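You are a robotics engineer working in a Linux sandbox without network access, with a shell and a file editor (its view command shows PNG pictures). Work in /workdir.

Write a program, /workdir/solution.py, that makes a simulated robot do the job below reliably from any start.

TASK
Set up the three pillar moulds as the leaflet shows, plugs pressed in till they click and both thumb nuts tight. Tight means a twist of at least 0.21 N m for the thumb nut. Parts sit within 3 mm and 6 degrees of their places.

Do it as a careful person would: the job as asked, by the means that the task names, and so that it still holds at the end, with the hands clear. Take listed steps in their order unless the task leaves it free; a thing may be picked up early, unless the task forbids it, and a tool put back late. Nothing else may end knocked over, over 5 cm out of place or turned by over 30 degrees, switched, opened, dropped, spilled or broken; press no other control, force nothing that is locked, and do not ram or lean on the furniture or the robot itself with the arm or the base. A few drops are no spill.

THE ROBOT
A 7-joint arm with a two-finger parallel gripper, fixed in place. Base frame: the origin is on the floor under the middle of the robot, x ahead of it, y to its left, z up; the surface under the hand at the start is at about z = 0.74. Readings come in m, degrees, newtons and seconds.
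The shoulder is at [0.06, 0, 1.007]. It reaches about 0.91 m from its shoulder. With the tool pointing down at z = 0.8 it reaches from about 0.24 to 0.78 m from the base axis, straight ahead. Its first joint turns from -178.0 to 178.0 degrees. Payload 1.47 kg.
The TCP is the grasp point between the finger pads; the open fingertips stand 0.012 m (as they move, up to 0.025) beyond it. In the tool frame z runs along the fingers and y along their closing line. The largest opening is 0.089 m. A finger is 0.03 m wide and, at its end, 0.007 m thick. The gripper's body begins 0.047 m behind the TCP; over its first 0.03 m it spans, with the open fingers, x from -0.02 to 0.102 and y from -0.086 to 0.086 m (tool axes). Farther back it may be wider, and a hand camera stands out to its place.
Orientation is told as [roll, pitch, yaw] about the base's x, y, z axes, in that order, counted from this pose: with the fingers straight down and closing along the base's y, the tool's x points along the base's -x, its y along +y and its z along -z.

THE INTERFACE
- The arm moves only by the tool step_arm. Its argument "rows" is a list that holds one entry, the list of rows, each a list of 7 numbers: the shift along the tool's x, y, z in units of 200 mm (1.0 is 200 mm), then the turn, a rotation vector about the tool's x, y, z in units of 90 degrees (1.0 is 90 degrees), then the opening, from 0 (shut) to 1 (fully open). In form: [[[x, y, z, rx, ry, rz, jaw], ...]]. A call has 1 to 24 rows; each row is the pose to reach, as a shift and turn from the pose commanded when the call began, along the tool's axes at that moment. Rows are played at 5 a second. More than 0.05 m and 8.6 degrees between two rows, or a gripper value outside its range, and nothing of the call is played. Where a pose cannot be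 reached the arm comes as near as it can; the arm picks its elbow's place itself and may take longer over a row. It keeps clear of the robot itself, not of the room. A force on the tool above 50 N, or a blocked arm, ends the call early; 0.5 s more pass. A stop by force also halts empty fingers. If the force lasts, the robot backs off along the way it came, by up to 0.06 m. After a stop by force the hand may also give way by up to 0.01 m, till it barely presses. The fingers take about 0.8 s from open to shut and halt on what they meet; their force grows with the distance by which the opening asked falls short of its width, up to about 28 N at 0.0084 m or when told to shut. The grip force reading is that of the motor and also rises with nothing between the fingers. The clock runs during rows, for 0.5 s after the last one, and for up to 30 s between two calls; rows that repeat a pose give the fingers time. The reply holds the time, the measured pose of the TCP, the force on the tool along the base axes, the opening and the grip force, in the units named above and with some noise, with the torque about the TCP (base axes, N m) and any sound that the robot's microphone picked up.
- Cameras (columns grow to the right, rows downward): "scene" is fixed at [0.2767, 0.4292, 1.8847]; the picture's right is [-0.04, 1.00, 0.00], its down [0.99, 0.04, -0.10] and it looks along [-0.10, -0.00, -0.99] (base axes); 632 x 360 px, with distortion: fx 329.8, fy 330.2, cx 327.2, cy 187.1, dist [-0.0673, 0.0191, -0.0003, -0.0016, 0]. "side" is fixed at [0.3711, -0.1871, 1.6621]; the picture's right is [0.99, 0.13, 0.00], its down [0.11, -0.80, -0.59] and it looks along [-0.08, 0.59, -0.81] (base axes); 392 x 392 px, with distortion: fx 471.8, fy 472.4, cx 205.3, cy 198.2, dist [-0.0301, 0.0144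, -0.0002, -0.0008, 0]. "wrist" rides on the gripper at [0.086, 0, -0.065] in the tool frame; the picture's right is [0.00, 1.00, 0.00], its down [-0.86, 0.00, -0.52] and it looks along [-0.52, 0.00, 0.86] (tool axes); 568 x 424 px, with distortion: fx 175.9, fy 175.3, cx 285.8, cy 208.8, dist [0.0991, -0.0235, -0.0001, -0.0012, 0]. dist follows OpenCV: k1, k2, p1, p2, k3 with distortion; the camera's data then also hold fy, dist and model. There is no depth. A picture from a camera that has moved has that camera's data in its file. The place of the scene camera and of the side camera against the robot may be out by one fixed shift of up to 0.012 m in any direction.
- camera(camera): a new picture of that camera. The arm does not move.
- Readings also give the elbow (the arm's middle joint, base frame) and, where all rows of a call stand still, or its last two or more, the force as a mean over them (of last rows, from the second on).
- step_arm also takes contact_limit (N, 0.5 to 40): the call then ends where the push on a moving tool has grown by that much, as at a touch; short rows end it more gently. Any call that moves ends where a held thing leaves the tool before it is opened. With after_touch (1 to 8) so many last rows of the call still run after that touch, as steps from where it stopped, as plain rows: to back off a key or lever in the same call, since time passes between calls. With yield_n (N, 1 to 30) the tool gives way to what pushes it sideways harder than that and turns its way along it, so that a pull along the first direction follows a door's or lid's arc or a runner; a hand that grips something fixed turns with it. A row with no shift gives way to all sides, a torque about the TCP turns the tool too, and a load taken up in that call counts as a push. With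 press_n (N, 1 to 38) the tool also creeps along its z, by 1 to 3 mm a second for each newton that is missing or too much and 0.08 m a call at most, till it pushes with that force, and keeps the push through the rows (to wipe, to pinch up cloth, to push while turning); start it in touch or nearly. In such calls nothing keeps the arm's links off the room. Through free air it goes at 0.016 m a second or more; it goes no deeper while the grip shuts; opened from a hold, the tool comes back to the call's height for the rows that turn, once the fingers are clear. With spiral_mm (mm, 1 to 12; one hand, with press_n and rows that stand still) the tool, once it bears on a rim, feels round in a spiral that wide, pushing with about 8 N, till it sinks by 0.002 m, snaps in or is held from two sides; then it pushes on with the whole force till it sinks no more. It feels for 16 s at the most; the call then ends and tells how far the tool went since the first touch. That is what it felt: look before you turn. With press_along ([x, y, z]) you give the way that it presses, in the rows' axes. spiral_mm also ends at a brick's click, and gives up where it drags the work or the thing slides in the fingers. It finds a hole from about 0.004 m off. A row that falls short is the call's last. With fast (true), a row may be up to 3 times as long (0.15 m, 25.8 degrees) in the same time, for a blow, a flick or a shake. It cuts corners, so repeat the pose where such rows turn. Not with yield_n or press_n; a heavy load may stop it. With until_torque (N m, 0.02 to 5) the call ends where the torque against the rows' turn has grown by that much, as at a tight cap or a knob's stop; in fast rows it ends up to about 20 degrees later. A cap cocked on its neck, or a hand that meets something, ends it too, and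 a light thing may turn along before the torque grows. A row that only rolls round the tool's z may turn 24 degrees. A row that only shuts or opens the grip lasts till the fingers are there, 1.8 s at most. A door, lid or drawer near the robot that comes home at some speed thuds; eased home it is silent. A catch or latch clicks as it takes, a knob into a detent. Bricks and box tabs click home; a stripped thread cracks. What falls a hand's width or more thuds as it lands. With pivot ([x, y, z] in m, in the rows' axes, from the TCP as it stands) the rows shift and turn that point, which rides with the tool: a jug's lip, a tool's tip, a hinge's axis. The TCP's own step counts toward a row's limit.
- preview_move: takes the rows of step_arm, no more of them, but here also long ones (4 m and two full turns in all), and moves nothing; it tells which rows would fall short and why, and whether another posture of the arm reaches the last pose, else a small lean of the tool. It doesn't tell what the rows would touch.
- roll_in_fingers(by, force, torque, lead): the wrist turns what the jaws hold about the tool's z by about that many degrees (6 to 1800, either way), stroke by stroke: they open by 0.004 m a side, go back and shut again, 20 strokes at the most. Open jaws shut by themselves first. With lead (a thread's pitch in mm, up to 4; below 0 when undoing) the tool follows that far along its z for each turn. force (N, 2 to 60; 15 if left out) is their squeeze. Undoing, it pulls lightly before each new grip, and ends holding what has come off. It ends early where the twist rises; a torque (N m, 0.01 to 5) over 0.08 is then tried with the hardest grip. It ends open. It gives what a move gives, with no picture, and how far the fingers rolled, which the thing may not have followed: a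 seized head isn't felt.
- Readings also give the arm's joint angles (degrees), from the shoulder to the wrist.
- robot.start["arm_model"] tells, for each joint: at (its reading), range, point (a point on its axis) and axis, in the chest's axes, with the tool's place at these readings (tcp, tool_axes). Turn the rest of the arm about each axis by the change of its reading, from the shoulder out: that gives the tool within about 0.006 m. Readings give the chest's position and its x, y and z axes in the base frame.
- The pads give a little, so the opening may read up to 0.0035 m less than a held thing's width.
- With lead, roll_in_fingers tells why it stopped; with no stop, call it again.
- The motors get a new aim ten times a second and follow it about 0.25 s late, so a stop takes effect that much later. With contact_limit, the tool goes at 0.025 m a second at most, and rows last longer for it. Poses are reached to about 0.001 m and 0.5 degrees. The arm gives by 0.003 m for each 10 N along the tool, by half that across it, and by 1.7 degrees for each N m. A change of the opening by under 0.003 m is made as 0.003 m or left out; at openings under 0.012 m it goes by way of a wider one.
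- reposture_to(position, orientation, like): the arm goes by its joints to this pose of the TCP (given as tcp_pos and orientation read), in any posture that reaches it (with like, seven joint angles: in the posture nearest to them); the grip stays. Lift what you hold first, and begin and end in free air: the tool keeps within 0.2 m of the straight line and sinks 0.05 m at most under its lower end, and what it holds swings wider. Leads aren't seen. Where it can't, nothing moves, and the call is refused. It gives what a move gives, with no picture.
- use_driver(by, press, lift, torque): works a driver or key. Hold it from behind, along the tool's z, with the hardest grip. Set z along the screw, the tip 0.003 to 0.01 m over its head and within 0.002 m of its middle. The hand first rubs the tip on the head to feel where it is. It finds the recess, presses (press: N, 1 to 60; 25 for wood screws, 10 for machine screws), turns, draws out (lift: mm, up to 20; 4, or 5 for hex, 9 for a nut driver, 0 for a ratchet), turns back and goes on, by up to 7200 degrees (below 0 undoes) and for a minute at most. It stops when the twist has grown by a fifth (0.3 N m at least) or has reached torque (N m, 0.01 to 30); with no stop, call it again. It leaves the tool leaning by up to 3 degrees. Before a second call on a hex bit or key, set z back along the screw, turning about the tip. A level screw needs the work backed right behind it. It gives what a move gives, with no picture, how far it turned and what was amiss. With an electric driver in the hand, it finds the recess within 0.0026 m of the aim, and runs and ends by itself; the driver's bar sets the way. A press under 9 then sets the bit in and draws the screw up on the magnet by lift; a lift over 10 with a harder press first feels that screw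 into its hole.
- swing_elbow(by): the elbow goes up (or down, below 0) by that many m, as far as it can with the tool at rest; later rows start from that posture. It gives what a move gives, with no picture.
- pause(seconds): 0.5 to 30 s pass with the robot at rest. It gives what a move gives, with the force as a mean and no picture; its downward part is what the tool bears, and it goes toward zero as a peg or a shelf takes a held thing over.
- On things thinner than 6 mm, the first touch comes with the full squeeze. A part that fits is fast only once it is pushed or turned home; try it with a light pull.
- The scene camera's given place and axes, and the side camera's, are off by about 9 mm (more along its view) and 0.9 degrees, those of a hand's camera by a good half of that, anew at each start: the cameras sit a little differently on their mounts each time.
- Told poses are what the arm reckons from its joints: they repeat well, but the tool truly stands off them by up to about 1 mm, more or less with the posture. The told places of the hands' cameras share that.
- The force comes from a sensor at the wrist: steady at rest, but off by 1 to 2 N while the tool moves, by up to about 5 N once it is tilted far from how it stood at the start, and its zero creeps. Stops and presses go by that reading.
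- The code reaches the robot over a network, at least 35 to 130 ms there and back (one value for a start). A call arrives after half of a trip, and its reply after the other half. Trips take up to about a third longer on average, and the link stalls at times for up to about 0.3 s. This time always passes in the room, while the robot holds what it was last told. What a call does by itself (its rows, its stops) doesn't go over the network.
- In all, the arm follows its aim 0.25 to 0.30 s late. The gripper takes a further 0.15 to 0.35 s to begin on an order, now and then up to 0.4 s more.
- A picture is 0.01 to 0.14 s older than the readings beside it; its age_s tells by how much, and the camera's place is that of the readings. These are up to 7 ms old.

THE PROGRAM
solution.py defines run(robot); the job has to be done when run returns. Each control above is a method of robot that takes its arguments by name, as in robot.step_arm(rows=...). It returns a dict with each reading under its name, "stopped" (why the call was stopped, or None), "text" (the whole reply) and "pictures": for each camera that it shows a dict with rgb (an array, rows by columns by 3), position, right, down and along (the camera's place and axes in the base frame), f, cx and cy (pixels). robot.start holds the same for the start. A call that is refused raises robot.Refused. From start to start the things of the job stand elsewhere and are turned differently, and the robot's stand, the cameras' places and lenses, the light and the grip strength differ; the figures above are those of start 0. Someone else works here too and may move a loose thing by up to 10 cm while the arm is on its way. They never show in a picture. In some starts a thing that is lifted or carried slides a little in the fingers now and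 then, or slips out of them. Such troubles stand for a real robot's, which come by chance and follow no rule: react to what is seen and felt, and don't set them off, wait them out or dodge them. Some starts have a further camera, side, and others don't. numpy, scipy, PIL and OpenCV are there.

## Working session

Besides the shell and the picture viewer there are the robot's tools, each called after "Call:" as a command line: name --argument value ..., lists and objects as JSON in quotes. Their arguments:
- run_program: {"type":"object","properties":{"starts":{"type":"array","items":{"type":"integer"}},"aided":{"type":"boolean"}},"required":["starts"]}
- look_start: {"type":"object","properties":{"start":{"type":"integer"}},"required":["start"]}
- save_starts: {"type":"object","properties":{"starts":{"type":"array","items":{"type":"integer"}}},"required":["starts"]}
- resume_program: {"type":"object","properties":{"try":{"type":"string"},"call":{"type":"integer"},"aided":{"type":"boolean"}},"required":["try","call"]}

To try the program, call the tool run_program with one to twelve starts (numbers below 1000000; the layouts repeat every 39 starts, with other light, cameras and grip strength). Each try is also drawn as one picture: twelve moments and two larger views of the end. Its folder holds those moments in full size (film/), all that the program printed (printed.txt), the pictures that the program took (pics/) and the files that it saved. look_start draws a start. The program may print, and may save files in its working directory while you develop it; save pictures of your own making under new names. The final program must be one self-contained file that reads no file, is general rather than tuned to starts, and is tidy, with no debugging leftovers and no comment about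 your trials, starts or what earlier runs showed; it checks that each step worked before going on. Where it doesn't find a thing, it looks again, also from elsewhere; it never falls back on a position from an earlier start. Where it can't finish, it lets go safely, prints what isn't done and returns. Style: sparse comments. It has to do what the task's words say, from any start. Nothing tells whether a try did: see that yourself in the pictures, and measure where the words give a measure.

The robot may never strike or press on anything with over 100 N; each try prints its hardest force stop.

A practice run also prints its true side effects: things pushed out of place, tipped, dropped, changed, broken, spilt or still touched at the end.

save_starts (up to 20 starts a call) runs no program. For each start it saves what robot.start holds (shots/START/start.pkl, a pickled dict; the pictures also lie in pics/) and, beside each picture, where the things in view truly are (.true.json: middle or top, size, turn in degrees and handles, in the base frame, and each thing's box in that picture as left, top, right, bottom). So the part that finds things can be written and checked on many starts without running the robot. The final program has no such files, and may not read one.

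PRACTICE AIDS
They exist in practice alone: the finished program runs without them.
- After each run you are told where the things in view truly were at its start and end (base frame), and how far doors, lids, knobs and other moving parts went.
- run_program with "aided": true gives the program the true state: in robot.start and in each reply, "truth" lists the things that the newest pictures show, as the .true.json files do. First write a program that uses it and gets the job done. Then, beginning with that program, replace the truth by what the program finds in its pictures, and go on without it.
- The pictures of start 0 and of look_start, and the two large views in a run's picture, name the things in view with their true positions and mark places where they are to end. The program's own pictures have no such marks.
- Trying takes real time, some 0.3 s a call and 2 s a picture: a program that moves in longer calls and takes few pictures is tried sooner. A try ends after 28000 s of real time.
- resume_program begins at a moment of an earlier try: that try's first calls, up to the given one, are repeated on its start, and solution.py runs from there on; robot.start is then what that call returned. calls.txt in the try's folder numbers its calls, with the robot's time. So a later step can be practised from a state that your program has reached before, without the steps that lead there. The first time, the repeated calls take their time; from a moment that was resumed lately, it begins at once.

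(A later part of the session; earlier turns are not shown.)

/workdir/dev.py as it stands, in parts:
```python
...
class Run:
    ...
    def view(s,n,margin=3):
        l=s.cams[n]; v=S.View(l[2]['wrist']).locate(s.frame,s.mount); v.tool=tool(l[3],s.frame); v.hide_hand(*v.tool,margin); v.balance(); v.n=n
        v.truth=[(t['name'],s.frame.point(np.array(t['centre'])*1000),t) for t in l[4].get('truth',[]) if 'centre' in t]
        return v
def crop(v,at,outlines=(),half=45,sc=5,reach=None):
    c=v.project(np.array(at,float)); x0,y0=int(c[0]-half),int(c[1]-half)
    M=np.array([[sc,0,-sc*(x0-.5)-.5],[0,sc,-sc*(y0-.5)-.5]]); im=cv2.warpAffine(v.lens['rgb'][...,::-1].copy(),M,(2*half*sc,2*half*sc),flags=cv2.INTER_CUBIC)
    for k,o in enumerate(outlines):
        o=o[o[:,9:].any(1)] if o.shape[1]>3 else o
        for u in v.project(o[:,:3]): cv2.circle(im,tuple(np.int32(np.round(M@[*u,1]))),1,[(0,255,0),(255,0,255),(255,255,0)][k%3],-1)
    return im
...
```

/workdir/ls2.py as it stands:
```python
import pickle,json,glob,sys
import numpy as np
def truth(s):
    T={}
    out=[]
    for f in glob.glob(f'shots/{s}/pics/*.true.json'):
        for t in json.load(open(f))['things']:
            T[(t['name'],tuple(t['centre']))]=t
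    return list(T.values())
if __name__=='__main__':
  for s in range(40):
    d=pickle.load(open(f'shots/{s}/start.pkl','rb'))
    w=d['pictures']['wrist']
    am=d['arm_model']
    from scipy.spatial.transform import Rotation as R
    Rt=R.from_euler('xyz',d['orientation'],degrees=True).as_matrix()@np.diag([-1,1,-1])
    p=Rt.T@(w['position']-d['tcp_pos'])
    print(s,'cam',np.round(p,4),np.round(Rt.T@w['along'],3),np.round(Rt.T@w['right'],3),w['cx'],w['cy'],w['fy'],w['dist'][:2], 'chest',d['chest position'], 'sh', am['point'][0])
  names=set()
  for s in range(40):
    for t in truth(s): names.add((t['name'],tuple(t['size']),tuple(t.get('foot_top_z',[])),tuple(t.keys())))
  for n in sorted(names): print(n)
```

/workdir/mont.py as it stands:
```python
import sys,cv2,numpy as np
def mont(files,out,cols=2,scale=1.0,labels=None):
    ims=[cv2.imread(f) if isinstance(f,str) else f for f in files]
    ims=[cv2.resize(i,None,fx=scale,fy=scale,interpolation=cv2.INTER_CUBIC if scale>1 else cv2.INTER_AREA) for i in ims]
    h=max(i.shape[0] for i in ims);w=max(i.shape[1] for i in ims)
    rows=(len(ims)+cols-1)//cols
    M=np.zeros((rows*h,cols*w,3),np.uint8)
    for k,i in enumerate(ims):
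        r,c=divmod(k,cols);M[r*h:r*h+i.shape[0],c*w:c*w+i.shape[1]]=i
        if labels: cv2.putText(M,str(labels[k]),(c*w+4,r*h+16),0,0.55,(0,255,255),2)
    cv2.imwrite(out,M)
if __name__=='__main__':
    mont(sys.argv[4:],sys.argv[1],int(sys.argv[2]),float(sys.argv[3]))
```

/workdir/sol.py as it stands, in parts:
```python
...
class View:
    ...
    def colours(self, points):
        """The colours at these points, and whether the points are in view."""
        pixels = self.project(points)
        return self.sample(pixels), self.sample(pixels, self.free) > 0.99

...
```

```bash
cd /workdir; cat src/d_plan.py src/b_view.py src/z_dev.py dev.py
```

```text
# ---------------------------------------------------------------- planning

STEPS = ("plug", "tube", "bar", "nut", "pin")
SEAT_Z = {"plug": 12.0, "tube": 25.0, "bar": 105.0, "nut": 128.0, "pin": 21.0}
BAR_TOP = SEAT_Z["bar"] + BAR_HEIGHT
GRIP_Z = {"plug": 15.0, "tube": 50.0, "bar": 3.0, "nut": 4.0, "pin": 101.0}
STEEPEST_FIT = {"plug": 0, "tube": 20, "bar": 20, "nut": 0, "pin": 20}
TILTS = (0, 10, -10, 20, -20, 30, -30, 40, 50)
PLAY = 12.0
WALL_GAP = 6.0
PASSING = 12.0
CARRY_Z, EMPTY_Z = 18.0, 150.0


@dataclass
class Grasp:
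    yaw: float
    tilt: float = 0.0
    along: float = 0.0          # how far from its middle the bar is held
    cost: float = 0.0
    shift: tuple = (0.0, 0.0, 0.0)    # how far the part sits off its planned place, in the tool frame

    def pose(self, part):
        """The hand's pose with the part between the shut fingers."""
        axes = tool_axes([0, 0, 0, self.yaw, self.tilt])
        off_middle = -np.clip(0.3 * self.tilt, -10, 10)
        corner = (15.5 - abs(off_middle)) * abs(axes[2, 0])
        crossing = part.at + self.along * heading(part.yaw) + (GRIP_Z[part.kind] + corner) * UP
        return np.array([*(crossing - axes @ np.add(self.shift, [off_middle, 0, tip_reach(part.width)])), self.yaw, self.tilt])


def prism_distance(points, prism):
    side, above = beside(points, prism), points[..., 2] - prism[6]
    return np.hypot(np.maximum(side, 0), np.maximum(above, 0)) + np.minimum(np.maximum(side, above), 0)


@functools.lru_cache(None)
def hand_points(opening):
    return np.vstack(hand_pieces(opening))


def body_points(part):
    if part.kind == "bar":
        ends = (-BAR_HALF[0], BAR_HALF[0], -BAR_HALF[1], BAR_HALF[1])
        return part.at + block_points((*ends, 0), (*ends, BAR_HEIGHT), 8) @ spin(part.yaw).T
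    return np.vstack([circle(part.at + z * UP, part.radius, count=12)[:, :3] for z in (0, part.height)])


@dataclass
class Bench:
    """What stands where, and how the hand can get at it."""
    arm: Arm
    leaflet: Leaflet
    edges: np.ndarray
    parts: list = field(default_factory=list)
    block: tuple = None

    def loose(self, kind=None):
        return [part for part in self.parts if not part.seated and kind in (None, part.kind)]

    def without(self, *parts):
        return replace(self, parts=[part for part in self.parts if part not in parts])

    def plus(self, *parts):
        return replace(self, parts=self.parts + list(parts))

    def solids(self):
        fixed = [(0, 0, 0, *BASE_HALF, 0, BASE_TOP), (0, 0, 0, 146, 11, 0, 8)]
        fixed += [(x, 0, 0, 0, 0, bore + 4, SOCKET_TOP) for x, bore in zip(SOCKET_X, SOCKET_BORE)]
        fixed += [(x, 0, 0, 0, 0, POST_RADIUS, POST_TOP) for x in POST_X]
        fixed += [(edge + side * 270, 0, 0, 130, 300, 0, 130) for edge, side in zip(self.edges[:2], (-1, 1))]
        return fixed + [part.prism for part in self.parts] + ([self.block] if self.block else [])

    def gap(self, points, enough=25.0):
        """The least distance from these points to anything but the table top."""
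        least = min(enough, self.edges[3] + WALL_GAP - points[:, 1].max(), self.leaflet.distance(points).min())
        low, high = points.min(0), points.max(0)
        for shape in self.solids():
            reach = np.hypot(*shape[3:5]) + shape[5] + least
            if low[2] < shape[6] + least and (low[:2] - reach < shape[:2]).all() and (high[:2] + reach > shape[:2]).all():
                near = points[points[:, 2] < shape[6] + max(least, 1)]
                least = min(least, prism_distance(near, shape).min(initial=least))
        return least

    def clearance(self, pose, opening, load=None):
        """The room round the hand, the wrist and a load given in the tool frame."""
        axes = tool_axes(pose)
        hand = hand_points(round(opening))
        points = pose[:3] + (hand if load is None else np.vstack([hand, load])) @ axes.T
        least = min(self.gap(points), points[:len(hand)][hand[:, 2] < -20, 2].min() - 3)
        if abs(pose[4]) > 25:
            least = min(least, self.gap(self.arm.forearm(pose), 80) - 55)
        return least

    def above(self, pose, part):
        """The pose raised till the part is clear of all that stands on the table."""
        top = max([POST_TOP] + [other.at[2] + other.height for other in self.parts])
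        return raised(pose, max(top + 20 - part.at[2], 20))

    def strain(self, part, grasp):
        """What a grasp costs in room and reach; infinite if it can't be made."""
        pose = grasp.pose(part)
        high = self.above(pose, part)
        slack = self.arm.slack([pose, high]).min()
        twist = abs(self.arm.twist(pose))
        sideways = abs(grasp.tilt * np.sin(np.radians(twist)))
        if slack < 8 or twist > 168 or sideways > 32:
            return np.inf
        room = self.clearance(pose, part.width + PLAY)
        if room < 2.5:
            return np.inf
        return (0.2 * max(0, 14 - room) ** 2 + 0.4 * max(0, 30 - slack) + max(0, sideways - 12)
                + 0.3 * max(0, twist - 135) + 0.01 * twist)

    def grasps(self, part, tilts, alongs=None):
        """The best grasp of a part at each of these tilts that allows one."""
        others = self.without(part)
        bar = part.kind == "bar"
        for tilt in tilts:
            options = [Grasp(yaw, tilt, along)
                       for yaw in ((part.yaw, part.yaw + 180) if bar else range(-180, 180, 10))
                       for along in (alongs or ((0, -20, 20, -40, 40) if bar else (0,)))]
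            for option in options:
                option.cost = others.strain(part, option) + 0.15 * abs(option.along)
            best = min(options, key=lambda option: option.cost)
            if np.isfinite(best.cost):
                yield best

    def can_take(self, part, tilts=TILTS):
        return next(self.grasps(part, tilts), None) is not None

    def seat(self, part):
        """The part as it is to stand just after it has been put in."""
        x = {"bar": 0.0}.get(part.kind, SOCKET_X[part.size])
        if part.kind in ("nut", "pin"):
            taken = [other.at[0] for other in self.parts if other.seated and other.kind == part.kind]
            x = next(x for x in (POST_X if part.kind == "nut" else SOCKET_X) if all(abs(x - used) > 20 for used in taken))
        return replace(part, at=np.array([x, 0.0, SEAT_Z[part.kind]]), yaw=0.0, seated=True)

    def after(self, kinds):
        """The bench once all parts of these kinds are in place."""
        bench = self
        for part in self.loose():
            if part.kind in kinds:
                bench = bench.without(part).plus(bench.seat(part))
        return bench

    def stroke(self, nut):
        """The hand's first and last yaw in the widest free clockwise turn of a nut on its post."""
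        bench = replace(self, parts=[])
        nut = replace(nut, at=np.array([*nut.at[:2], BAR_TOP]))
        yaws = bearing(nut.at - self.arm.shoulder) + np.arange(160, -161, -10)
        free = [bench.clearance(Grasp(yaw).pose(nut), nut.width + PLAY + 4) > 6 for yaw in yaws]
        turns = [(yaws[a], yaws[b]) for a in range(len(yaws)) for b in range(a, min(a + 18, len(yaws))) if all(free[a:b + 1])]
        return max(turns, key=lambda turn: turn[0] - turn[1] - 0.01 * abs(sum(turn) - 2 * yaws[16]), default=(yaws[16],) * 2)

    def release(self, part, grasp, goal):
        """The best way to set a part, held by that grasp, down as goal."""
        bench = self.without(part)
        if goal.seated:
            under = {"tube": "plug", "bar": "tube", "nut": "bar", "pin": "bar"}.get(part.kind)
            bench = bench.without(*[other for other in self.parts if other.seated and other.kind == under])
        yaws = range(-180, 180, 10)
        if part.kind == "bar":
            yaws = [goal.yaw + grasp.yaw - part.yaw]
        elif part.kind == "nut" and goal.seated:
            yaws = self.stroke(goal)[:1]
        options = [replace(grasp, yaw=yaw) for yaw in yaws]
        for option in options:
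            option.cost = bench.strain(goal, option)
        return min(options, key=lambda option: option.cost)

    def fitting(self, part):
        """The cheapest way from where a part stands straight to its seat: cost, grasp, goal."""
        goal, best = self.seat(part), (np.inf, None, None)
        for tilt in [tilt for tilt in TILTS if abs(tilt) <= STEEPEST_FIT[part.kind]]:
            if abs(tilt) < best[0]:
                for grasp in self.grasps(part, [tilt]):
                    cost = grasp.cost + self.release(part, grasp, goal).cost + abs(tilt)
                    best = min(best, (cost, grasp, goal), key=lambda way: way[0])
        return best

    def clearing(self, part):
        """The cheapest way to move a part to where it is easy to take: cost, grasp, goal."""
        others = self.without(part)
        then = others.after(STEPS[:STEPS.index(part.kind)])
        left, right, front, back = self.edges
        spots = plane_grid(np.arange(left + 60, right - 59, 20), np.arange(front + 45, back - 70, 15), 0).reshape(-1, 3)
        goals = [replace(part, at=at, yaw=0.0 if abs(wrap(part.yaw)) < 90 else 180.0) for at in spots]
        room = np.array([min(bench.gap(body_points(goal) * [1, 1, 0], 70) for bench in (others, then)) for goal in goals])
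        costs = (70 - room) + 0.05 * norm(spots - part.at) + 0.1 * abs(spots[:, 1])
        goals = [goals[k] for k in np.argsort(costs) if room[k] > 15]
        ways = sorted(self.grasps(part, TILTS), key=lambda grasp: grasp.cost + 0.5 * abs(grasp.tilt))
        for grasp in ways[:3]:
            for goal in goals[:40]:
                if self.release(part, grasp, goal).cost < 25 and then.plus(goal).fitting(goal)[0] < 45:
                    return grasp.cost + 0.5 * abs(grasp.tilt), grasp, goal
        return np.inf, None, None

    def next_move(self):
        """What to take next, how, and where it goes."""
        kind = next(kind for kind in STEPS if self.loose(kind))
        movable = [part for part in self.loose() if part.kind != "pin"]
        for part in movable:
            earlier = STEPS[:STEPS.index(part.kind)]
            if part.kind != kind and abs(part.at[0]) < 300 and not self.after(earlier).can_take(part):
                cost, grasp, goal = self.clearing(part)
                if grasp:
                    return part, grasp, goal
        ways = [(*self.fitting(part), part) for part in self.loose(kind)]
        if min(way[0] for way in ways) > 45:
            ways += [(cost + 45, grasp, goal, part) for part in self.loose(kind) if part in movable
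                     for cost, grasp, goal in [self.clearing(part)]]
        cost, grasp, goal, part = min(ways, key=lambda way: way[0])
        if np.isfinite(cost):
            return part, grasp, goal
        for part in sorted(movable, key=lambda part: min(norm(part.at - other.at) for other in self.loose(kind))):
            freed = self.without(part)
            if any(np.isfinite(freed.fitting(other)[0]) or freed.can_take(other) and not self.can_take(other)
                   for other in freed.loose(kind)):
                cost, grasp, goal = self.clearing(part)
                if grasp:
                    return part, grasp, goal
        raise Trouble(f"the hand finds no room to take and fit a {kind}")

    def lifted(self, pose, opening, load):
        """The pose raised till the hand and its load pass over everything. Loads are carried low."""
        points = hand_points(round(opening))[::3]
        points = pose[:3] + (points if load is None else np.vstack([points, load])) @ tool_axes(pose).T
        lift = max(0, (EMPTY_Z if load is None else CARRY_Z) - points[:, 2].min())
        for prism in self.solids():
            low = points[points[:, 2] < prism[6] + PASSING - lift]
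            if len(low) and beside(pose, prism) < 300:
                lift = max(lift, prism[6] + PASSING - low[beside(low, prism) < PASSING, 2].min(initial=np.inf))
        return raised(pose, lift)

    def route(self, start, goal, opening, load=None):
        """Poses from start to a place at or over goal, clear of everything."""
        def room(pose):
            return min(self.clearance(pose, opening, load), self.arm.slack(pose) + 4)

        def steps(a, b):
            return self.arm.line(nodes[a], nodes[b], 40 if load is None else 24)

        @functools.lru_cache(None)
        def leg(a, b):
            poses = []
            for pose in steps(a, b):
                poses.append(self.lifted(pose, opening, load))
                if room(poses[-1]) < needed:
                    return np.inf, []
            return sum(1 + (pose[2] - z) / 25 * (load is not None) for pose in poses) + 1, poses

        z = min(start[2], goal[2])
        ends = [np.array([*end[:2], z, *end[3:]]) for end in (start, goal)]
        first, last = (self.lifted(np.array(end), opening, load) for end in (start, goal))
        needed = min(PASSING - 4, room(first) - 1, room(last) - 1)
        hubs = [np.array([x, y, z, end[3], tilt]) for end in ends for y in (-15.0, -60.0)
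                for x in (end[0], 0.6 * end[0] + 0.4 * self.arm.shoulder[0])
                for tilt in {round(end[4]), round(end[4]) if load is not None else 0}]
        nodes = ends + [hub for hub in hubs if abs(self.arm.twist(hub)) < 172]
        queue, reached = [(0, 0, [0])], set()
        while queue:
            _, checked, path = heapq.heappop(queue)
            if path[-1] in reached:
                continue
            cost = sum(leg(a, b)[0] for a, b in zip(path, path[1:]))
            if not checked:
                if np.isfinite(cost):
                    heapq.heappush(queue, (cost + (path[-1] != 1) * len(steps(path[-1], 1)), 1, path))
            elif path[-1] == 1:
                poses = np.array([first] + [pose for a, b in zip(path, path[1:]) for pose in leg(a, b)[1]])
                poses[-1, 2] = max(poses[-1, 2], last[2])
                apart = abs(np.subtract.outer(*[np.arange(len(poses))] * 2))
                poses[:, 2] = (poses[:, 2] - 25 * np.maximum(apart - 1, 0)).max(1)
                return [*self.arm.line(start, poses[0], 30), *poses]
            else:
                reached.add(path[-1])
                for k in set(range(len(nodes))) - reached:
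                    rest = len(steps(path[-1], k)) + (k != 1) * len(steps(k, 1))
                    heapq.heappush(queue, (cost + rest, 0, path + [k]))
        raise Trouble("there is no clear way for the hand")

# ---------------------------------------------------------------- pictures

class View:
    """A picture and the place of its camera in the bench frame."""

    def __init__(self, picture):
        self.lens = picture
        self.image = cv2.GaussianBlur(picture["rgb"].astype(np.float32), (0, 0), 0.6) / 200
        self.told_position = np.array(picture["position"]) * 1000
        u, _, vt = np.linalg.svd(np.stack([picture["right"], picture["down"], picture["along"]], 1))
        self.told_axes = u @ vt
        self.free = np.ones(self.image.shape[:2], np.float32)
< truncated lines 297-400 >
...ne


def find_edges(view, outline, reach):
    """The strongest edge across each point of an outline: pixels, normals and contrasts."""
    points, along, outward, tint = np.split(outline, 4, axis=1)
    pixels = view.project(points)
    tangent = unit(view.project(points + 0.1 * along) - pixels)
    normal = tangent[:, ::-1] * [1, -1]
    normal *= np.sign(((view.project(points + 0.1 * outward) - pixels) * normal).sum(1))[:, None]
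    steps = np.arange(-reach - 1, reach + 1.01, 0.25)
    rays = pixels[:, None] + steps[:, None] * normal[:, None]
    rgb = sum(view.sample(rays + side * tangent[:, None]) for side in (-0.7, 0, 0.7)) / 3
    profile = (rgb * tint[:, None]).sum(2)
    drop, steps = profile[:, :-6] - profile[:, 6:], steps[3:-3]
    best = drop.argmax(1)
    inner = np.clip(best, 1, len(steps) - 2)
    before, peak, after = (drop[np.arange(len(points)), inner + k] for k in (-1, 0, 1))
    offset = steps[inner] + 0.125 * np.clip((before - after) / (before - 2 * peak + after - 1e-9), -2, 2)
    usable = tint.any(1) & (view.sample(rays, view.free).min(1) > 0.99)
    return pixels + offset[:, None] * normal, normal, np.where(usable, peak * (best == inner), np.nan)


def fit_outline(views, start, outline, reaches, hold=0.01):
    """Fits the values so that outline(values, view) lies on edges in all the views.

    hold ties them to the start. Returns them and the share of the outline that lies on edges.
    """
    values = np.array(start, float)
    hold = hold * np.ones(len(values))
    for reach in reaches:
        edges = [find_edges(view, outline(values, view), reach) for view in views]

        def misfit(trial):
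            return np.concatenate([
                ((view.project(outline(trial, view)[:, :3]) - pixels) * normal).sum(1)[contrast > 0.025]
                for view, (pixels, normal, contrast) in zip(views, edges)])

        error = misfit(values)
        slope = np.stack([(misfit(values + step) - error) / 0.02 for step in 0.02 * np.eye(len(values))], 1)
        change = np.zeros(len(values))
        for _ in range(8):
            weighted = slope.T / (1 + ((error + slope @ change) / max(0.5, reach / 5)) ** 2)
            change = -np.linalg.solve(weighted @ slope + np.diag(hold ** 2),
                                      weighted @ error + hold ** 2 * (values - start))
        values = values + change
    seen = sum(np.isfinite(contrast).sum() for _, _, contrast in edges)
    return values, (abs(misfit(values)) < 1.2).sum() / max(seen, 12)


# ---------------------------------------------------------------- the base and the camera's mount

BASE_HALF = (130.0, 35.0)
BASE_TOP = 12.0
SOCKET_X = (-66.0, -5.0, 62.0)
SOCKET_BORE = (13.2, 17.2, 21.2)
SOCKET_TOP = 19.0
POST_X = (-112.0, 112.0)
POST_TOP = 128.0
POST_RADIUS = 4.0


def spot_base(view):
    """The dark green base in one view: how far its size is off, and its frame."""
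    view.locate(Frame(np.array([0.0, 0.0, TABLE_Z]), 0.0))
    xs, ys = np.arange(-300, 900, 2.0), np.arange(-800, 800, 2.0)
    rgb, _ = view.colours(plane_grid(xs, ys, BASE_TOP))
    red, green, blue = np.moveaxis(cv2.GaussianBlur(rgb, (0, 0), 1), -1, 0)
    mask = np.uint8((green > 1.08 * red + 0.01) & (blue > 0.85 * red) & (green > 0.95 * blue))
    mask = cv2.morphologyEx(mask, cv2.MORPH_CLOSE, np.ones((7, 7), np.uint8))
    mask = cv2.morphologyEx(mask, cv2.MORPH_OPEN, np.ones((5, 5), np.uint8))
    best = (np.inf, None)
    for contour in cv2.findContours(mask, cv2.RETR_EXTERNAL, cv2.CHAIN_APPROX_NONE)[0]:
        (column, row), (length, width), yaw = cv2.minAreaRect(contour)
        if length < width:
            length, width, yaw = width, length, yaw + 90
        error = abs(2 * length - 270) + abs(2 * width - 80)
        origin = np.array([xs[0] + 2 * column, ys[0] + 2 * row, TABLE_Z])
        if heading(yaw + 90) @ origin < 0:
            yaw += 180
        if error < best[0]:
            best = (error, Frame(origin, wrap(yaw)))
    return best


def plate_outline(eye):
    """The base plate's outer edge as seen from about eye."""
    x, y = BASE_HALF
    parts = []
    for side in (-1, 1):
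        z = 0 if eye[1] * side > y else BASE_TOP
        parts.append(segment([4 - x, side * y, z], [x - 4, side * y, z], [0, side, 0], count=40))
        z = 0 if eye[0] * side > x else BASE_TOP
        parts += [segment([side * x, half * 16, z], [side * x, half * (y - 2), z], [side, 0, 0], count=6)
                  for half in (-1, 1)]
    return np.vstack(parts)


def fittings_outline(view):
    """The sockets' bores and the tops of the posts."""
    parts = [far_side(view, circle([x, 0, SOCKET_TOP], bore)) for x, bore in zip(SOCKET_X, SOCKET_BORE)]
    for x in POST_X:
        top = np.array([x, 0, POST_TOP])
        post = np.vstack([flanks(view, top - 50 * UP, top - 2 * UP, POST_RADIUS),
                          far_side(view, circle(top, POST_RADIUS, count=24))])
        parts.append(only(post, norm((view.position - top)[:2]) > 50))
    return np.vstack(parts)


def calibrate(views, frame):
    """The base's frame, the hand camera's mount and the fit's quality, from views of the base."""
    plates = {view: plate_outline(view.locate(frame).position) for view in views}

    def framed(values):
        return Frame(frame.origin + [values[6], values[7], 0], frame.yaw + values[8] / 10)

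    def plate(values, view):
        return plates[view.locate(framed(values), values[:6])]

    def whole(values, view):
        return np.vstack([plate(values, view), fittings_outline(view)])

    values, _ = fit_outline(views, np.zeros(9), plate, (20, 14, 9, 6, 4))
    values, share = fit_outline(views, values, whole, (3, 2, 2))
    return framed(values), values[:6], share



# ======== development wrapper (not part of the final program)
import pickle, time, traceback, re
np.set_printoptions(precision=1, suppress=True, linewidth=200)
LOG = []; TXT = open('trace.txt', 'w'); JOB = [None]; DEPTH = [0]
def note(*a): print('  ' * DEPTH[0] + ' '.join(str(x) for x in a), file=TXT, flush=True)
def short(x):
    if isinstance(x, Part): return '%s%s%s' % (x, '*' * x.seated, np.round([*x.at, x.yaw], 1))
    if isinstance(x, Grasp): return 'G(%.0f,%.0f,%.0f c%.0f)' % (x.yaw, x.tilt, x.along, x.cost)
    if isinstance(x, (float, np.floating)): return '%.2f' % x
    if isinstance(x, (list, tuple)): return '[%d]' % len(x) if len(x) > 4 or any(isinstance(v, View) for v in x) else '(' + ' '.join(map(short, x)) + ')'
    if isinstance(x, np.ndarray): return str(x) if x.size < 10 else 'arr'
    if isinstance(x, (int, str, bool, np.bool_, type(None))): return str(x)
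    return '_'
class Spy:
    def __init__(s, r): s.r = r; s.start = r.start; s.Refused = r.Refused; s.n = 0
    def __getattr__(s, name):
        def call(**k):
            s.n += 1
            rep = getattr(s.r, name)(**k); job = JOB[0]; arm = job.arm
            keep = {a: b for a, b in rep.items() if a not in ('pictures', 'text')}
            if name == 'camera':
                LOG.append((s.n, 'cam', rep['pictures'], {a: b for a, b in arm.reply.items() if a not in ('pictures', 'text', 'arm_model')}, keep, (arm.frame.origin, arm.frame.yaw, job.mount)))
                tr = [(t['name'], arm.frame.point(np.array(t['centre']) * 1000), t['tilt'], wrap(t['yaw'] - arm.frame.yaw)) for t in rep.get('truth', []) or [] if 'centre' in t and 'tilt' in t]
                tr = sorted(tr, key=lambda t: norm(t[1] - arm.tcp + [0, 0, 25]))[:1] if job.bench else []
                note('#%d cam' % s.n, *['TRUE %s %s rel %s tilt %s yaw %.0f' % (n, p, (p - arm.tcp) @ arm.axes, t, y) for n, p, t, y in tr])
            elif 'tcp_pos' in rep:
                old = arm.reply; arm.reply = rep
                odd = {re.sub('the tool ', '', a)[:24]: b for a, b in keep.items() if a not in ('time_s', 'tcp_pos', 'orientation', 'contact_force', 'wrist_torque', 'grip_width', 'gripper_force', 'joint angles', 'elbow', 'chest position', 'chest axes', 'stopped', 'mean force', 'truth') and not a.startswith(('stopped in row', 'joints allow'))}
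                opts = {a: b for a, b in k.items() if a not in ('rows', 'press_along', 'position', 'orientation', 'like')}
                line = '#%d t%.0f %s %s p%s w%.1f F%s' % (s.n, rep['time_s'], name[:4], opts or '', arm.pose, arm.width, np.array(rep['contact_force']))
                if name != 'step_arm': line += ' T%.2f' % rep['wrist_torque'][2]
                line += ' q%s' % np.round(rep['joint angles']).astype(int)[[0, 2, 4, 6]]
                stop = re.sub('stopped in row |; the commanded.*', '', rep['stopped'] or '').replace('the force on the tool changed by as much as was asked', 'TOUCH')[:110]
                note(('!' if opts or odd or stop or name != 'step_arm' else '.') + line, stop, str(odd)[:260] if odd else '')
                LOG.append((s.n, name, opts, keep)); arm.reply = old
            return rep
        return call
def traced(owner, name, enter=True):
    f = getattr(owner, name) if owner else globals()[name]
    def g(*a, **k):
        if enter: note('>', name, *[short(x) for x in a[1:]]); DEPTH[0] += 1
        try: r = f(*a, **k)
        except Trouble as t:
            if not hasattr(t, 'told'): t.told = 1; note('TROUBLE', t)
            raise
        finally: DEPTH[0] -= enter
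        if not enter: note('=', name, short(r))
        return r
    setattr(owner, name, g) if owner else globals().__setitem__(name, g)
for n in list(vars(Job)):
    if callable(getattr(Job, n)) and n not in ('__init__', 'look', 'work', 'approach', 'travel'): traced(Job, n)
for n in ('spot', 'measure', 'calibrate', 'find_table'): traced(None, n, False)
_init = Job.__init__
def _new(self, robot): _init(self, robot); JOB[0] = self
Job.__init__ = _new
_run = run
def run(robot):
    t = time.process_time()
    try: _run(Spy(robot))
    except Exception: print(traceback.format_exc()[-700:])
    job = JOB[0]; b = job.bench
    if b: note('leaflet', b.leaflet, 'edges', b.edges, 'shoulder', job.arm.shoulder, 'mount', job.mount)
    pickle.dump((LOG, b and (b.leaflet.at, b.leaflet.yaw, b.edges, b.block, [vars(p) for p in b.parts])), open('log.pkl', 'wb'))
    print('t %.0f cpu %.0f' % (job.arm.reply['time_s'], time.process_time() - t))
import pickle,glob,os,sys,time,re
import numpy as np, cv2
from mont import mont
np.set_printoptions(precision=2,suppress=True,linewidth=170)
def build():
    src=''.join(open(f).read() for f in sorted(glob.glob('/workdir/src/[a-w]_*.py')))
    open('/workdir/sol.py','w').write(src)
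build()
import sol as S
from ls2 import truth
def survey(s):
    f=sorted(glob.glob(f'runs/*_start{s}/log.pkl'))[0]
    o,y,L=pickle.load(open(f,'rb'))
    return S.Frame(o,y),L
def draw(v,P,sc=2,col=(0,255,255),im=None,px=False):
    if im is None: im=cv2.resize(v.lens['rgb'][...,::-1],None,fx=sc,fy=sc,interpolation=cv2.INTER_CUBIC)
    for u in (P if px else v.project(P)).reshape(-1,2):
        if abs(u).max()<2000: cv2.circle(im,(int((u[0]+.5)*sc),int((u[1]+.5)*sc)),1,col,-1)
    return im
def tool(r,frame):
    a=S.Arm.__new__(S.Arm); a.reply=r; a.frame=frame
    return a.tcp,a.axes,a.width
def load(s):
    fr,L=survey(s)
    L=[l for l in L if l[0] in('base','survey')]
    V=[S.View(c) for t_,k,c,r in L]
    a,b=S.spot_base(V[0])[1],S.spot_base(V[4])[1]
    fr=S.Frame((a.origin+b.origin)/2,(a.yaw+b.yaw)/2)
    for v,l in zip(V,L): v.locate(fr).hide_hand(*tool(l[3],fr),12)
    f,m,sh=S.calibrate(V,fr)
    for v,l in zip(V,L): v.free[:]=1; v.locate(f,m).hide_hand(*tool(l[3],f))
    return f,m,sh,V,L
def true_parts(s,f):
    out={}
    for t in truth(s%39):
        n=t['name']; p=f.point(np.array(t['centre'])*1000); y=S.wrap(t['yaw']-f.yaw)
        if 'plug' in n: k='plug%d'%int(np.argmin(abs(np.array([38,46,54])-1000*max(t['size'][:2]))))
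        elif 'tube' in n: k='tube%d'%['slim','medium','wide'].index(n.split()[0])
        elif n in('thumb nut','wick pin','wick bar','pin block'): k=n.split()[1]
        elif n=='mould leaflet': k='leaflet'
        else: continue
        out.setdefault(k,[]).append((p,y))
    return out
import functools
def cached(s):
    fn=f'cache/{s}.pkl'
    if not os.path.exists(fn):
        f,m,sh,V,L=load(s); os.makedirs('cache',exist_ok=True); pickle.dump((f.origin,f.yaw,m),open(fn,'wb'))
    o,y,m=pickle.load(open(fn,'rb')); f=S.Frame(o,y)
    L=[l for l in survey(s)[1] if l[0] in('base','survey')]
    V=[S.View(l[2]).locate(f,m) for l in L]
    for v,l in zip(V,L): v.hide_hand(*tool(l[3],f)); v.balance()
    return f,m,V,L
COL=[(0,200,255),(0,0,255),(255,80,0),(0,90,160),(0,160,0),(255,0,255),(0,0,0),(160,160,0),(120,120,255),(255,180,120),(120,120,120),(0,255,0),(128,0,128)]
def scatter(D,fx,xr,yr,size=800):
    im=np.full((size,size,3),255,np.uint8)
    px=lambda x,y:(int((x-xr[0])/(xr[1]-xr[0])*size),int(size-(y-yr[0])/(yr[1]-yr[0])*size))
    for r,ax in ((xr,0),(yr,1)):
        st=10**np.floor(np.log10((r[1]-r[0])/3))
        for g in np.arange(np.ceil(r[0]/st)*st,r[1],st):
            a,b=(px(g,yr[0]),px(g,yr[1])) if ax==0 else (px(xr[0],g),px(xr[1],g))
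            cv2.line(im,a,b,(220,220,220)); cv2.putText(im,'%.2g'%(g if abs(g)>1e-9 else 0),(a[0]+2,a[1]-3),0,.4,(0,0,0))
    for i,(k,a) in enumerate(D.items()):
        for x,y in zip(*fx(a)): cv2.circle(im,px(x,y),1,COL[i%13],-1)
        cv2.putText(im,k,(size-80,20+16*i),0,.55,COL[i%13],2)
    return im
class Run:
    def __init__(s,name):
        s.log,s.bench=pickle.load(open(f'runs/{name}/log.pkl','rb'))
        s.cams={l[0]:l for l in s.log if l[1]=='cam'}
        o,y,s.mount=list(s.cams.values())[-1][5]; s.frame=S.Frame(o,y)
        if s.bench: s.leaflet=S.Leaflet(s.bench[0],s.bench[1]); s.edges=s.bench[2]
    def view(s,n,margin=3):
        l=s.cams[n]; v=S.View(l[2]['wrist']).locate(s.frame,s.mount); v.tool=tool(l[3],s.frame); v.hide_hand(*v.tool,margin); v.balance(); v.n=n
        v.truth=[(t['name'],s.frame.point(np.array(t['centre'])*1000),t) for t in l[4].get('truth',[]) if 'centre' in t]
        return v
def crop(v,at,outlines=(),half=45,sc=5,reach=None):
    c=v.project(np.array(at,float)); x0,y0=int(c[0]-half),int(c[1]-half)
    M=np.array([[sc,0,-sc*(x0-.5)-.5],[0,sc,-sc*(y0-.5)-.5]]); im=cv2.warpAffine(v.lens['rgb'][...,::-1].copy(),M,(2*half*sc,2*half*sc),flags=cv2.INTER_CUBIC)
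    for k,o in enumerate(outlines):
        o=o[o[:,9:].any(1)] if o.shape[1]>3 else o
        for u in v.project(o[:,:3]): cv2.circle(im,tuple(np.int32(np.round(M@[*u,1]))),1,[(0,255,0),(255,0,255),(255,255,0)][k%3],-1)
    return im
def true_part(R,t):
    name,c,d=t; kind=name.split()[-1]
    if kind not in S.STEPS: return None
    w=d['size'][0]*1000
    p=S.Part(kind,int(round((w-{'plug':38,'tube':36}.get(kind,w))/8)),c,S.wrap(d['yaw']-R.frame.yaw)); p.at=c-[0,0,p.height/2]
    if abs(p.at[2])<1.5: p.at[2]=0
    p.tilt=d['tilt']
    return p
def nearest(R,v):
    return min([p for p in (true_part(R,t) for t in v.truth) if p],key=lambda p:S.norm(p.at+[0,0,S.GRIP_Z[p.kind]+25]-v.tool[0]))
```

```bash
cd /workdir; sed -n 1,125p src/b_view.py; cat mk.sh; for s in 0 2 7; do echo == $s; grep -n -B8 -m2 'nut is not where' runs/017_start$s/trace.txt | cut -c1-200; done
```

```text
# ---------------------------------------------------------------- pictures

class View:
    """A picture and the place of its camera in the bench frame."""

    def __init__(self, picture):
        self.lens = picture
        self.image = cv2.GaussianBlur(picture["rgb"].astype(np.float32), (0, 0), 0.6) / 200
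        self.told_position = np.array(picture["position"]) * 1000
        u, _, vt = np.linalg.svd(np.stack([picture["right"], picture["down"], picture["along"]], 1))
        self.told_axes = u @ vt
        self.free = np.ones(self.image.shape[:2], np.float32)

    def locate(self, frame, mount=np.zeros(6)):
        """mount: how the camera sits off its told place, in mm and mrad."""
        self.position = frame.point(self.told_position + self.told_axes @ mount[:3])
        self.axes = frame.axes(self.told_axes @ Rotation.from_rotvec(mount[3:] / 1000).as_matrix())
        return self

    def project(self, points):
        local = (points - self.position) @ self.axes
        depth = np.maximum(local[..., 2], 1.0)
        x, y = local[..., 0] / depth, local[..., 1] / depth
        k1, k2, p1, p2, k3 = self.lens["dist"]
        r2 = np.minimum(x * x + y * y, 4.5)
        gain = 1 + r2 * (k1 + r2 * (k2 + r2 * k3))
        column = x * gain + 2 * p1 * x * y + p2 * (r2 + 2 * x * x)
        row = y * gain + p1 * (r2 + 2 * y * y) + 2 * p2 * x * y
        return np.stack([self.lens["f"] * column + self.lens["cx"],
                         self.lens["fy"] * row + self.lens["cy"]], -1) - 0.5

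    def sample(self, pixels, image=None):
        image = self.image if image is None else image
        grid = np.clip(pixels, -99, 9999).astype(np.float32).reshape(len(pixels), -1, 2)
        values = cv2.remap(image, grid[..., 0], grid[..., 1], cv2.INTER_LINEAR)
        return values.reshape(pixels.shape[:-1] + image.shape[2:])

    def colours(self, points):
        """The colours at these points, and whether the points are in view."""
        pixels = self.project(points)
        return self.sample(pixels), self.sample(pixels, self.free) > 0.99

    def hide(self, points, margin=3):
        """Marks what lies behind a convex thing as unseen."""
        points = points[(points - self.position) @ self.axes[:, 2] > 12]
        if len(points) > 2:
            hull = cv2.convexHull(np.int32(self.project(points)))
            cv2.fillConvexPoly(self.free, hull, 0)
            cv2.polylines(self.free, [hull], True, 0, 2 * margin)

    def hide_hand(self, tcp, axes, opening, margin=3):
        for piece in hand_pieces(round(opening))[:9]:
            self.hide(tcp + piece @ axes.T, margin)

    def balance(self):
        """Scales the colours so that the table is white."""
        rgb, seen = self.colours(plane_grid(np.arange(-470, 470, 6), np.arange(-105, 195, 6), 0))
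        if seen.sum() > 20:
            rgb = rgb[seen]
            brightness = rgb.mean(1)
            low, high = np.percentile(brightness, [55, 85])
            self.image /= np.median(rgb[(brightness >= low) & (brightness <= high)], axis=0)


def plane_grid(xs, ys, z):
    x, y = np.meshgrid(xs, ys)
    return np.stack([x, y, np.full(x.shape, z)], -1).astype(float)


# An outline is an array of rows: point, tangent, outward direction, tint. The tint weighs the
# colours so that they are higher inside than outside; rows with no tint don't count.

DARK = np.array([-1, -1, -1]) / 3


def circle(centre, radius, tint=DARK, count=32):
    outward = heading(np.arange(count) * 360.0 / count)
    return np.hstack([centre + radius * outward, np.cross(UP, outward), outward, np.tile(tint, (count, 1))])


def segment(a, b, outward, tint=DARK, count=8):
    a, b = np.array(a, float), np.array(b, float)
    return np.hstack([np.linspace(a, b, count), np.tile([*unit(b - a), *outward, *tint], (count, 1))])


def flanks(view, low, high, radius, tint=DARK, count=8):
    """The two sides of a rod, as the camera sees them."""
    axis = unit(high - low)
    towards = np.cross(axis, np.cross(view.position - low, axis))
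    lean = min(radius / norm(towards), 1.0)
    sides = [lean * unit(towards) + side * np.sqrt(1 - lean ** 2) * unit(np.cross(axis, towards))
             for side in (-1, 1)]
    return np.vstack([segment(low + radius * out, high + radius * out, out, tint, count) for out in sides])


def only(outline, rows):
    outline[:, 9:] *= np.reshape(rows, (-1, 1))
    return outline


def far_side(view, outline):
    return only(outline, (unit(view.position - outline[:, :3]) * outline[:, 6:9]).sum(1) < -0.15)


def silhouette(view, foot, stack, tint):
    """The outer edge of a stack of upright cylinders, each (radius, bottom, top)."""
    parts = [circle(foot + z * UP, radius, tint) for radius, *ends in stack for z in ends]
    parts += [flanks(view, foot + (low + 2) * UP, foot + (high - 2) * UP, radius, tint, 4)
              for radius, low, high in stack if high - low > 13]
    outline = np.vstack(parts)
    rays = outline[:, :3] + 0.3 * outline[:, 6:9] - view.position
    for radius, *ends in stack:
        a, b = ((view.position - foot + rays * (foot[2] + z - view.position[2]) / rays[:, 2:])[:, :2] for z in ends)
        nearest = np.clip((a * (a - b)).sum(1) / (norm(a - b) ** 2 + 1e-9), 0, 1)
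        only(outline, norm(a + nearest[:, None] * (b - a)) > radius)
    return outline


def find_edges(view, outline, reach):
    """The strongest edge across each point of an outline: pixels, normals and contrasts."""
    points, along, outward, tint = np.split(outline, 4, axis=1)
    pixels = view.project(points)
    tangent = unit(view.project(points + 0.1 * along) - pixels)
    normal = tangent[:, ::-1] * [1, -1]
#!/bin/bash
cd /workdir; cat src/[a-w]_*.py > sol.py; cat sol.py src/z_dev.py > solution.py; python3 -m py_compile solution.py && python3 -m pyflakes sol.py 2>/dev/null
== 0
481-    = measure (0.79 bar*[  0.   -0.7 105.3  -0.1])
482-> transfer nut[398.5 126.6   0.    0. ] G(30,0,0 c0) nut*[-112.    0.  128.    0.]
483-  > pick nut[398.5 126.6   0.    0. ] G(30,0,0 c0)
484-    .#188 t360 step  p[398.9 126.9 176.5  29.9   0. ] w39.5 F[ 0.2  0.1 -0.5] q[18  9 -4 43]  
485-    > sight nut[398.5 126.6   0.    0. ]
486-      #189 cam TRUE wick pin [324.4  64.7  66. ] rel [-95.6  17.  110.5] tilt 1 yaw -179
487-      = spot (0.11 nut[402.5 130.6   0.    0. ])
488-      = measure (0.95 nut[397.9 126.2   0.    0. ])
489:      TROUBLE the nut is not where it was
--
517-> transfer nut[398.6 126.4   0.    0. ] G(30,0,0 c0) nut*[-112.    0.  128.    0.]
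518-  > pick nut[398.6 126.4   0.    0. ] G(30,0,0 c0)
519-    .#205 t384 step  p[327.3  98.8 174.6  44.4   3.9] w39.5 F[ 0.   0.2 -0.4] q[-97 119  29  13]  
520-    .#206 t385 step  p[399.  126.7 177.2  29.8  -0.1] w39.5 F[ 0.1  0.1 -0.4] q[-115  123   36   19]  
521-    > sight nut[398.6 126.4   0.    0. ]
522-      #207 cam TRUE wick pin [324.4  64.7  66. ] rel [-95.4  16.9 111.3] tilt 1 yaw -179
523-      = spot (0.23 nut[398.6 132.4   0.    0. ])
524-      = measure (1.00 nut[398.  126.4   0.    0. ])
525:      TROUBLE the nut is not where it was
== 2
438-    = measure (0.64 bar*[ -0.    0.  105.   -0.1])
439-> transfer nut[374.8  95.7   0.    0. ] G(60,0,0 c0) nut*[-112.    0.  128.    0.]
440-  > pick nut[374.8  95.7   0.    0. ] G(60,0,0 c0)
441-    .#171 t325 step  p[375.5  94.8 178.3  59.6   0.1] w39.6 F[0.2 0.3 0.1] q[ 14  19 -11  19]  
442-    > sight nut[374.8  95.7   0.    0. ]
443-      #172 cam TRUE thumb nut [375.7  97.    7. ] rel [  1.7  -1.2 171.3] tilt 0 yaw 5
444-      = spot (0.20 nut[380.8  93.7   0.    0. ])
445-      = measure (0.90 nut[375.   96.4   0.    0. ])
446:      TROUBLE the nut is not where it was
--
474-> transfer nut[375.5  96.3   0.    0. ] G(60,0,0 c0) nut*[-112.    0.  128.    0.]
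475-  > pick nut[375.5  96.3   0.    0. ] G(60,0,0 c0)
476-    .#188 t350 step  p[339.1  84.9 179.   65.6   2.4] w39.6 F[0.3 0.6 0.1] q[ -5  46 -26  26]  
477-    .#189 t352 step  p[374.9  97.3 177.   60.   -0.1] w39.6 F[0.2 0.4 0.1] q[ -2  42 -26  28]  
478-    > sight nut[375.5  96.3   0.    0. ]
479-      #190 cam TRUE thumb nut [375.7  97.    7. ] rel [  0.4  -0.  170. ] tilt 0 yaw 5
480-      = spot (0.20 nut[377.5  94.3   0.    0. ])
481-      = measure (0.93 nut[374.9  96.6   0.    0. ])
482:      TROUBLE the nut is not where it was
== 7
466-    = measure (0.84 bar*[  0.   -0.2 105.4   0.4])
467-> transfer nut[376.4 101.    0.    0. ] G(40,0,0 c0) nut*[-112.    0.  128.    0.]
468-  > pick nut[376.4 101.    0.    0. ] G(40,0,0 c0)
469-    .#184 t324 step  p[375.9 101.5 177.5  40.1   0. ] w39.8 F[ 0.1 -0.1 -0.5] q[ 20 -11   6  12]  
470-    > sight nut[376.4 101.    0.    0. ]
471-      #185 cam TRUE wick pin [286.3  28.3  66. ] rel [-115.8   -1.3  111.5] tilt 1 yaw -180
472-      = spot (0.03 nut[382.4 107.    0.    0. ])
473-      = measure (0.17 nut[386.7 109.8   0.    0. ])
474:      TROUBLE the nut is not where it was
--
502-> transfer nut[376.4 100.9   0.    0. ] G(40,0,0 c0) nut*[-112.    0.  128.    0.]
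503-  > pick nut[376.4 100.9   0.    0. ] G(40,0,0 c0)
504-    .#201 t348 step  p[349.4  78.5 175.1  40.1  -0.1] w39.8 F[-0.1 -0.1 -0.3] q[20 -9  4 14]  
505-    .#202 t349 step  p[377.2 100.5 176.6  40.1  -0.1] w39.8 F[ 0.2 -0.3 -0.2] q[ 20 -12   6  12]  
506-    > sight nut[376.4 100.9   0.    0. ]
507-      #203 cam TRUE wick pin [286.3  28.3  66. ] rel [-115.9   -3.1  110.8] tilt 1 yaw -180
508-      = spot (0.03 nut[382.4 106.9   0.    0. ])
509-      = measure (0.13 nut[383.  108.9   0.    0. ])
510:      TROUBLE the nut is not where it was
```

```bash
cd /workdir; cat > v1.py <<'E'
from dev import *
ims=[]
for name,n,at in (('017_start0',189,[398.5,126.6,8]),('017_start2',172,[375,96,8]),('017_start7',185,[376.4,101,8])):
    R=Run(name); v=R.view(n)
    ims.append(crop(v,at,[],half=45,sc=4))
    print(v.colours(np.array([at])+[[8,0,7],[0,8,7],[-8,0,7],[0,-8,7],[30,0,-8]])[0])
cv2.imwrite('o.png',np.hstack(ims))
E
python3 v1.py
```

```text
[[1.35 1.49 1.23]
 [1.34 1.46 1.08]
 [1.35 1.47 1.12]
 [1.34 1.5  1.29]
 [0.91 0.9  0.88]]
[[1.17 1.22 0.8 ]
 [1.17 1.29 1.24]
 [1.17 1.3  1.18]
 [1.17 1.23 0.84]
 [0.86 0.85 0.85]]
[[1.17 1.22 1.26]
 [1.16 1.22 1.19]
 [1.17 1.22 1.31]
 [1.16 1.22 1.31]
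 [0.95 0.94 0.94]]
```

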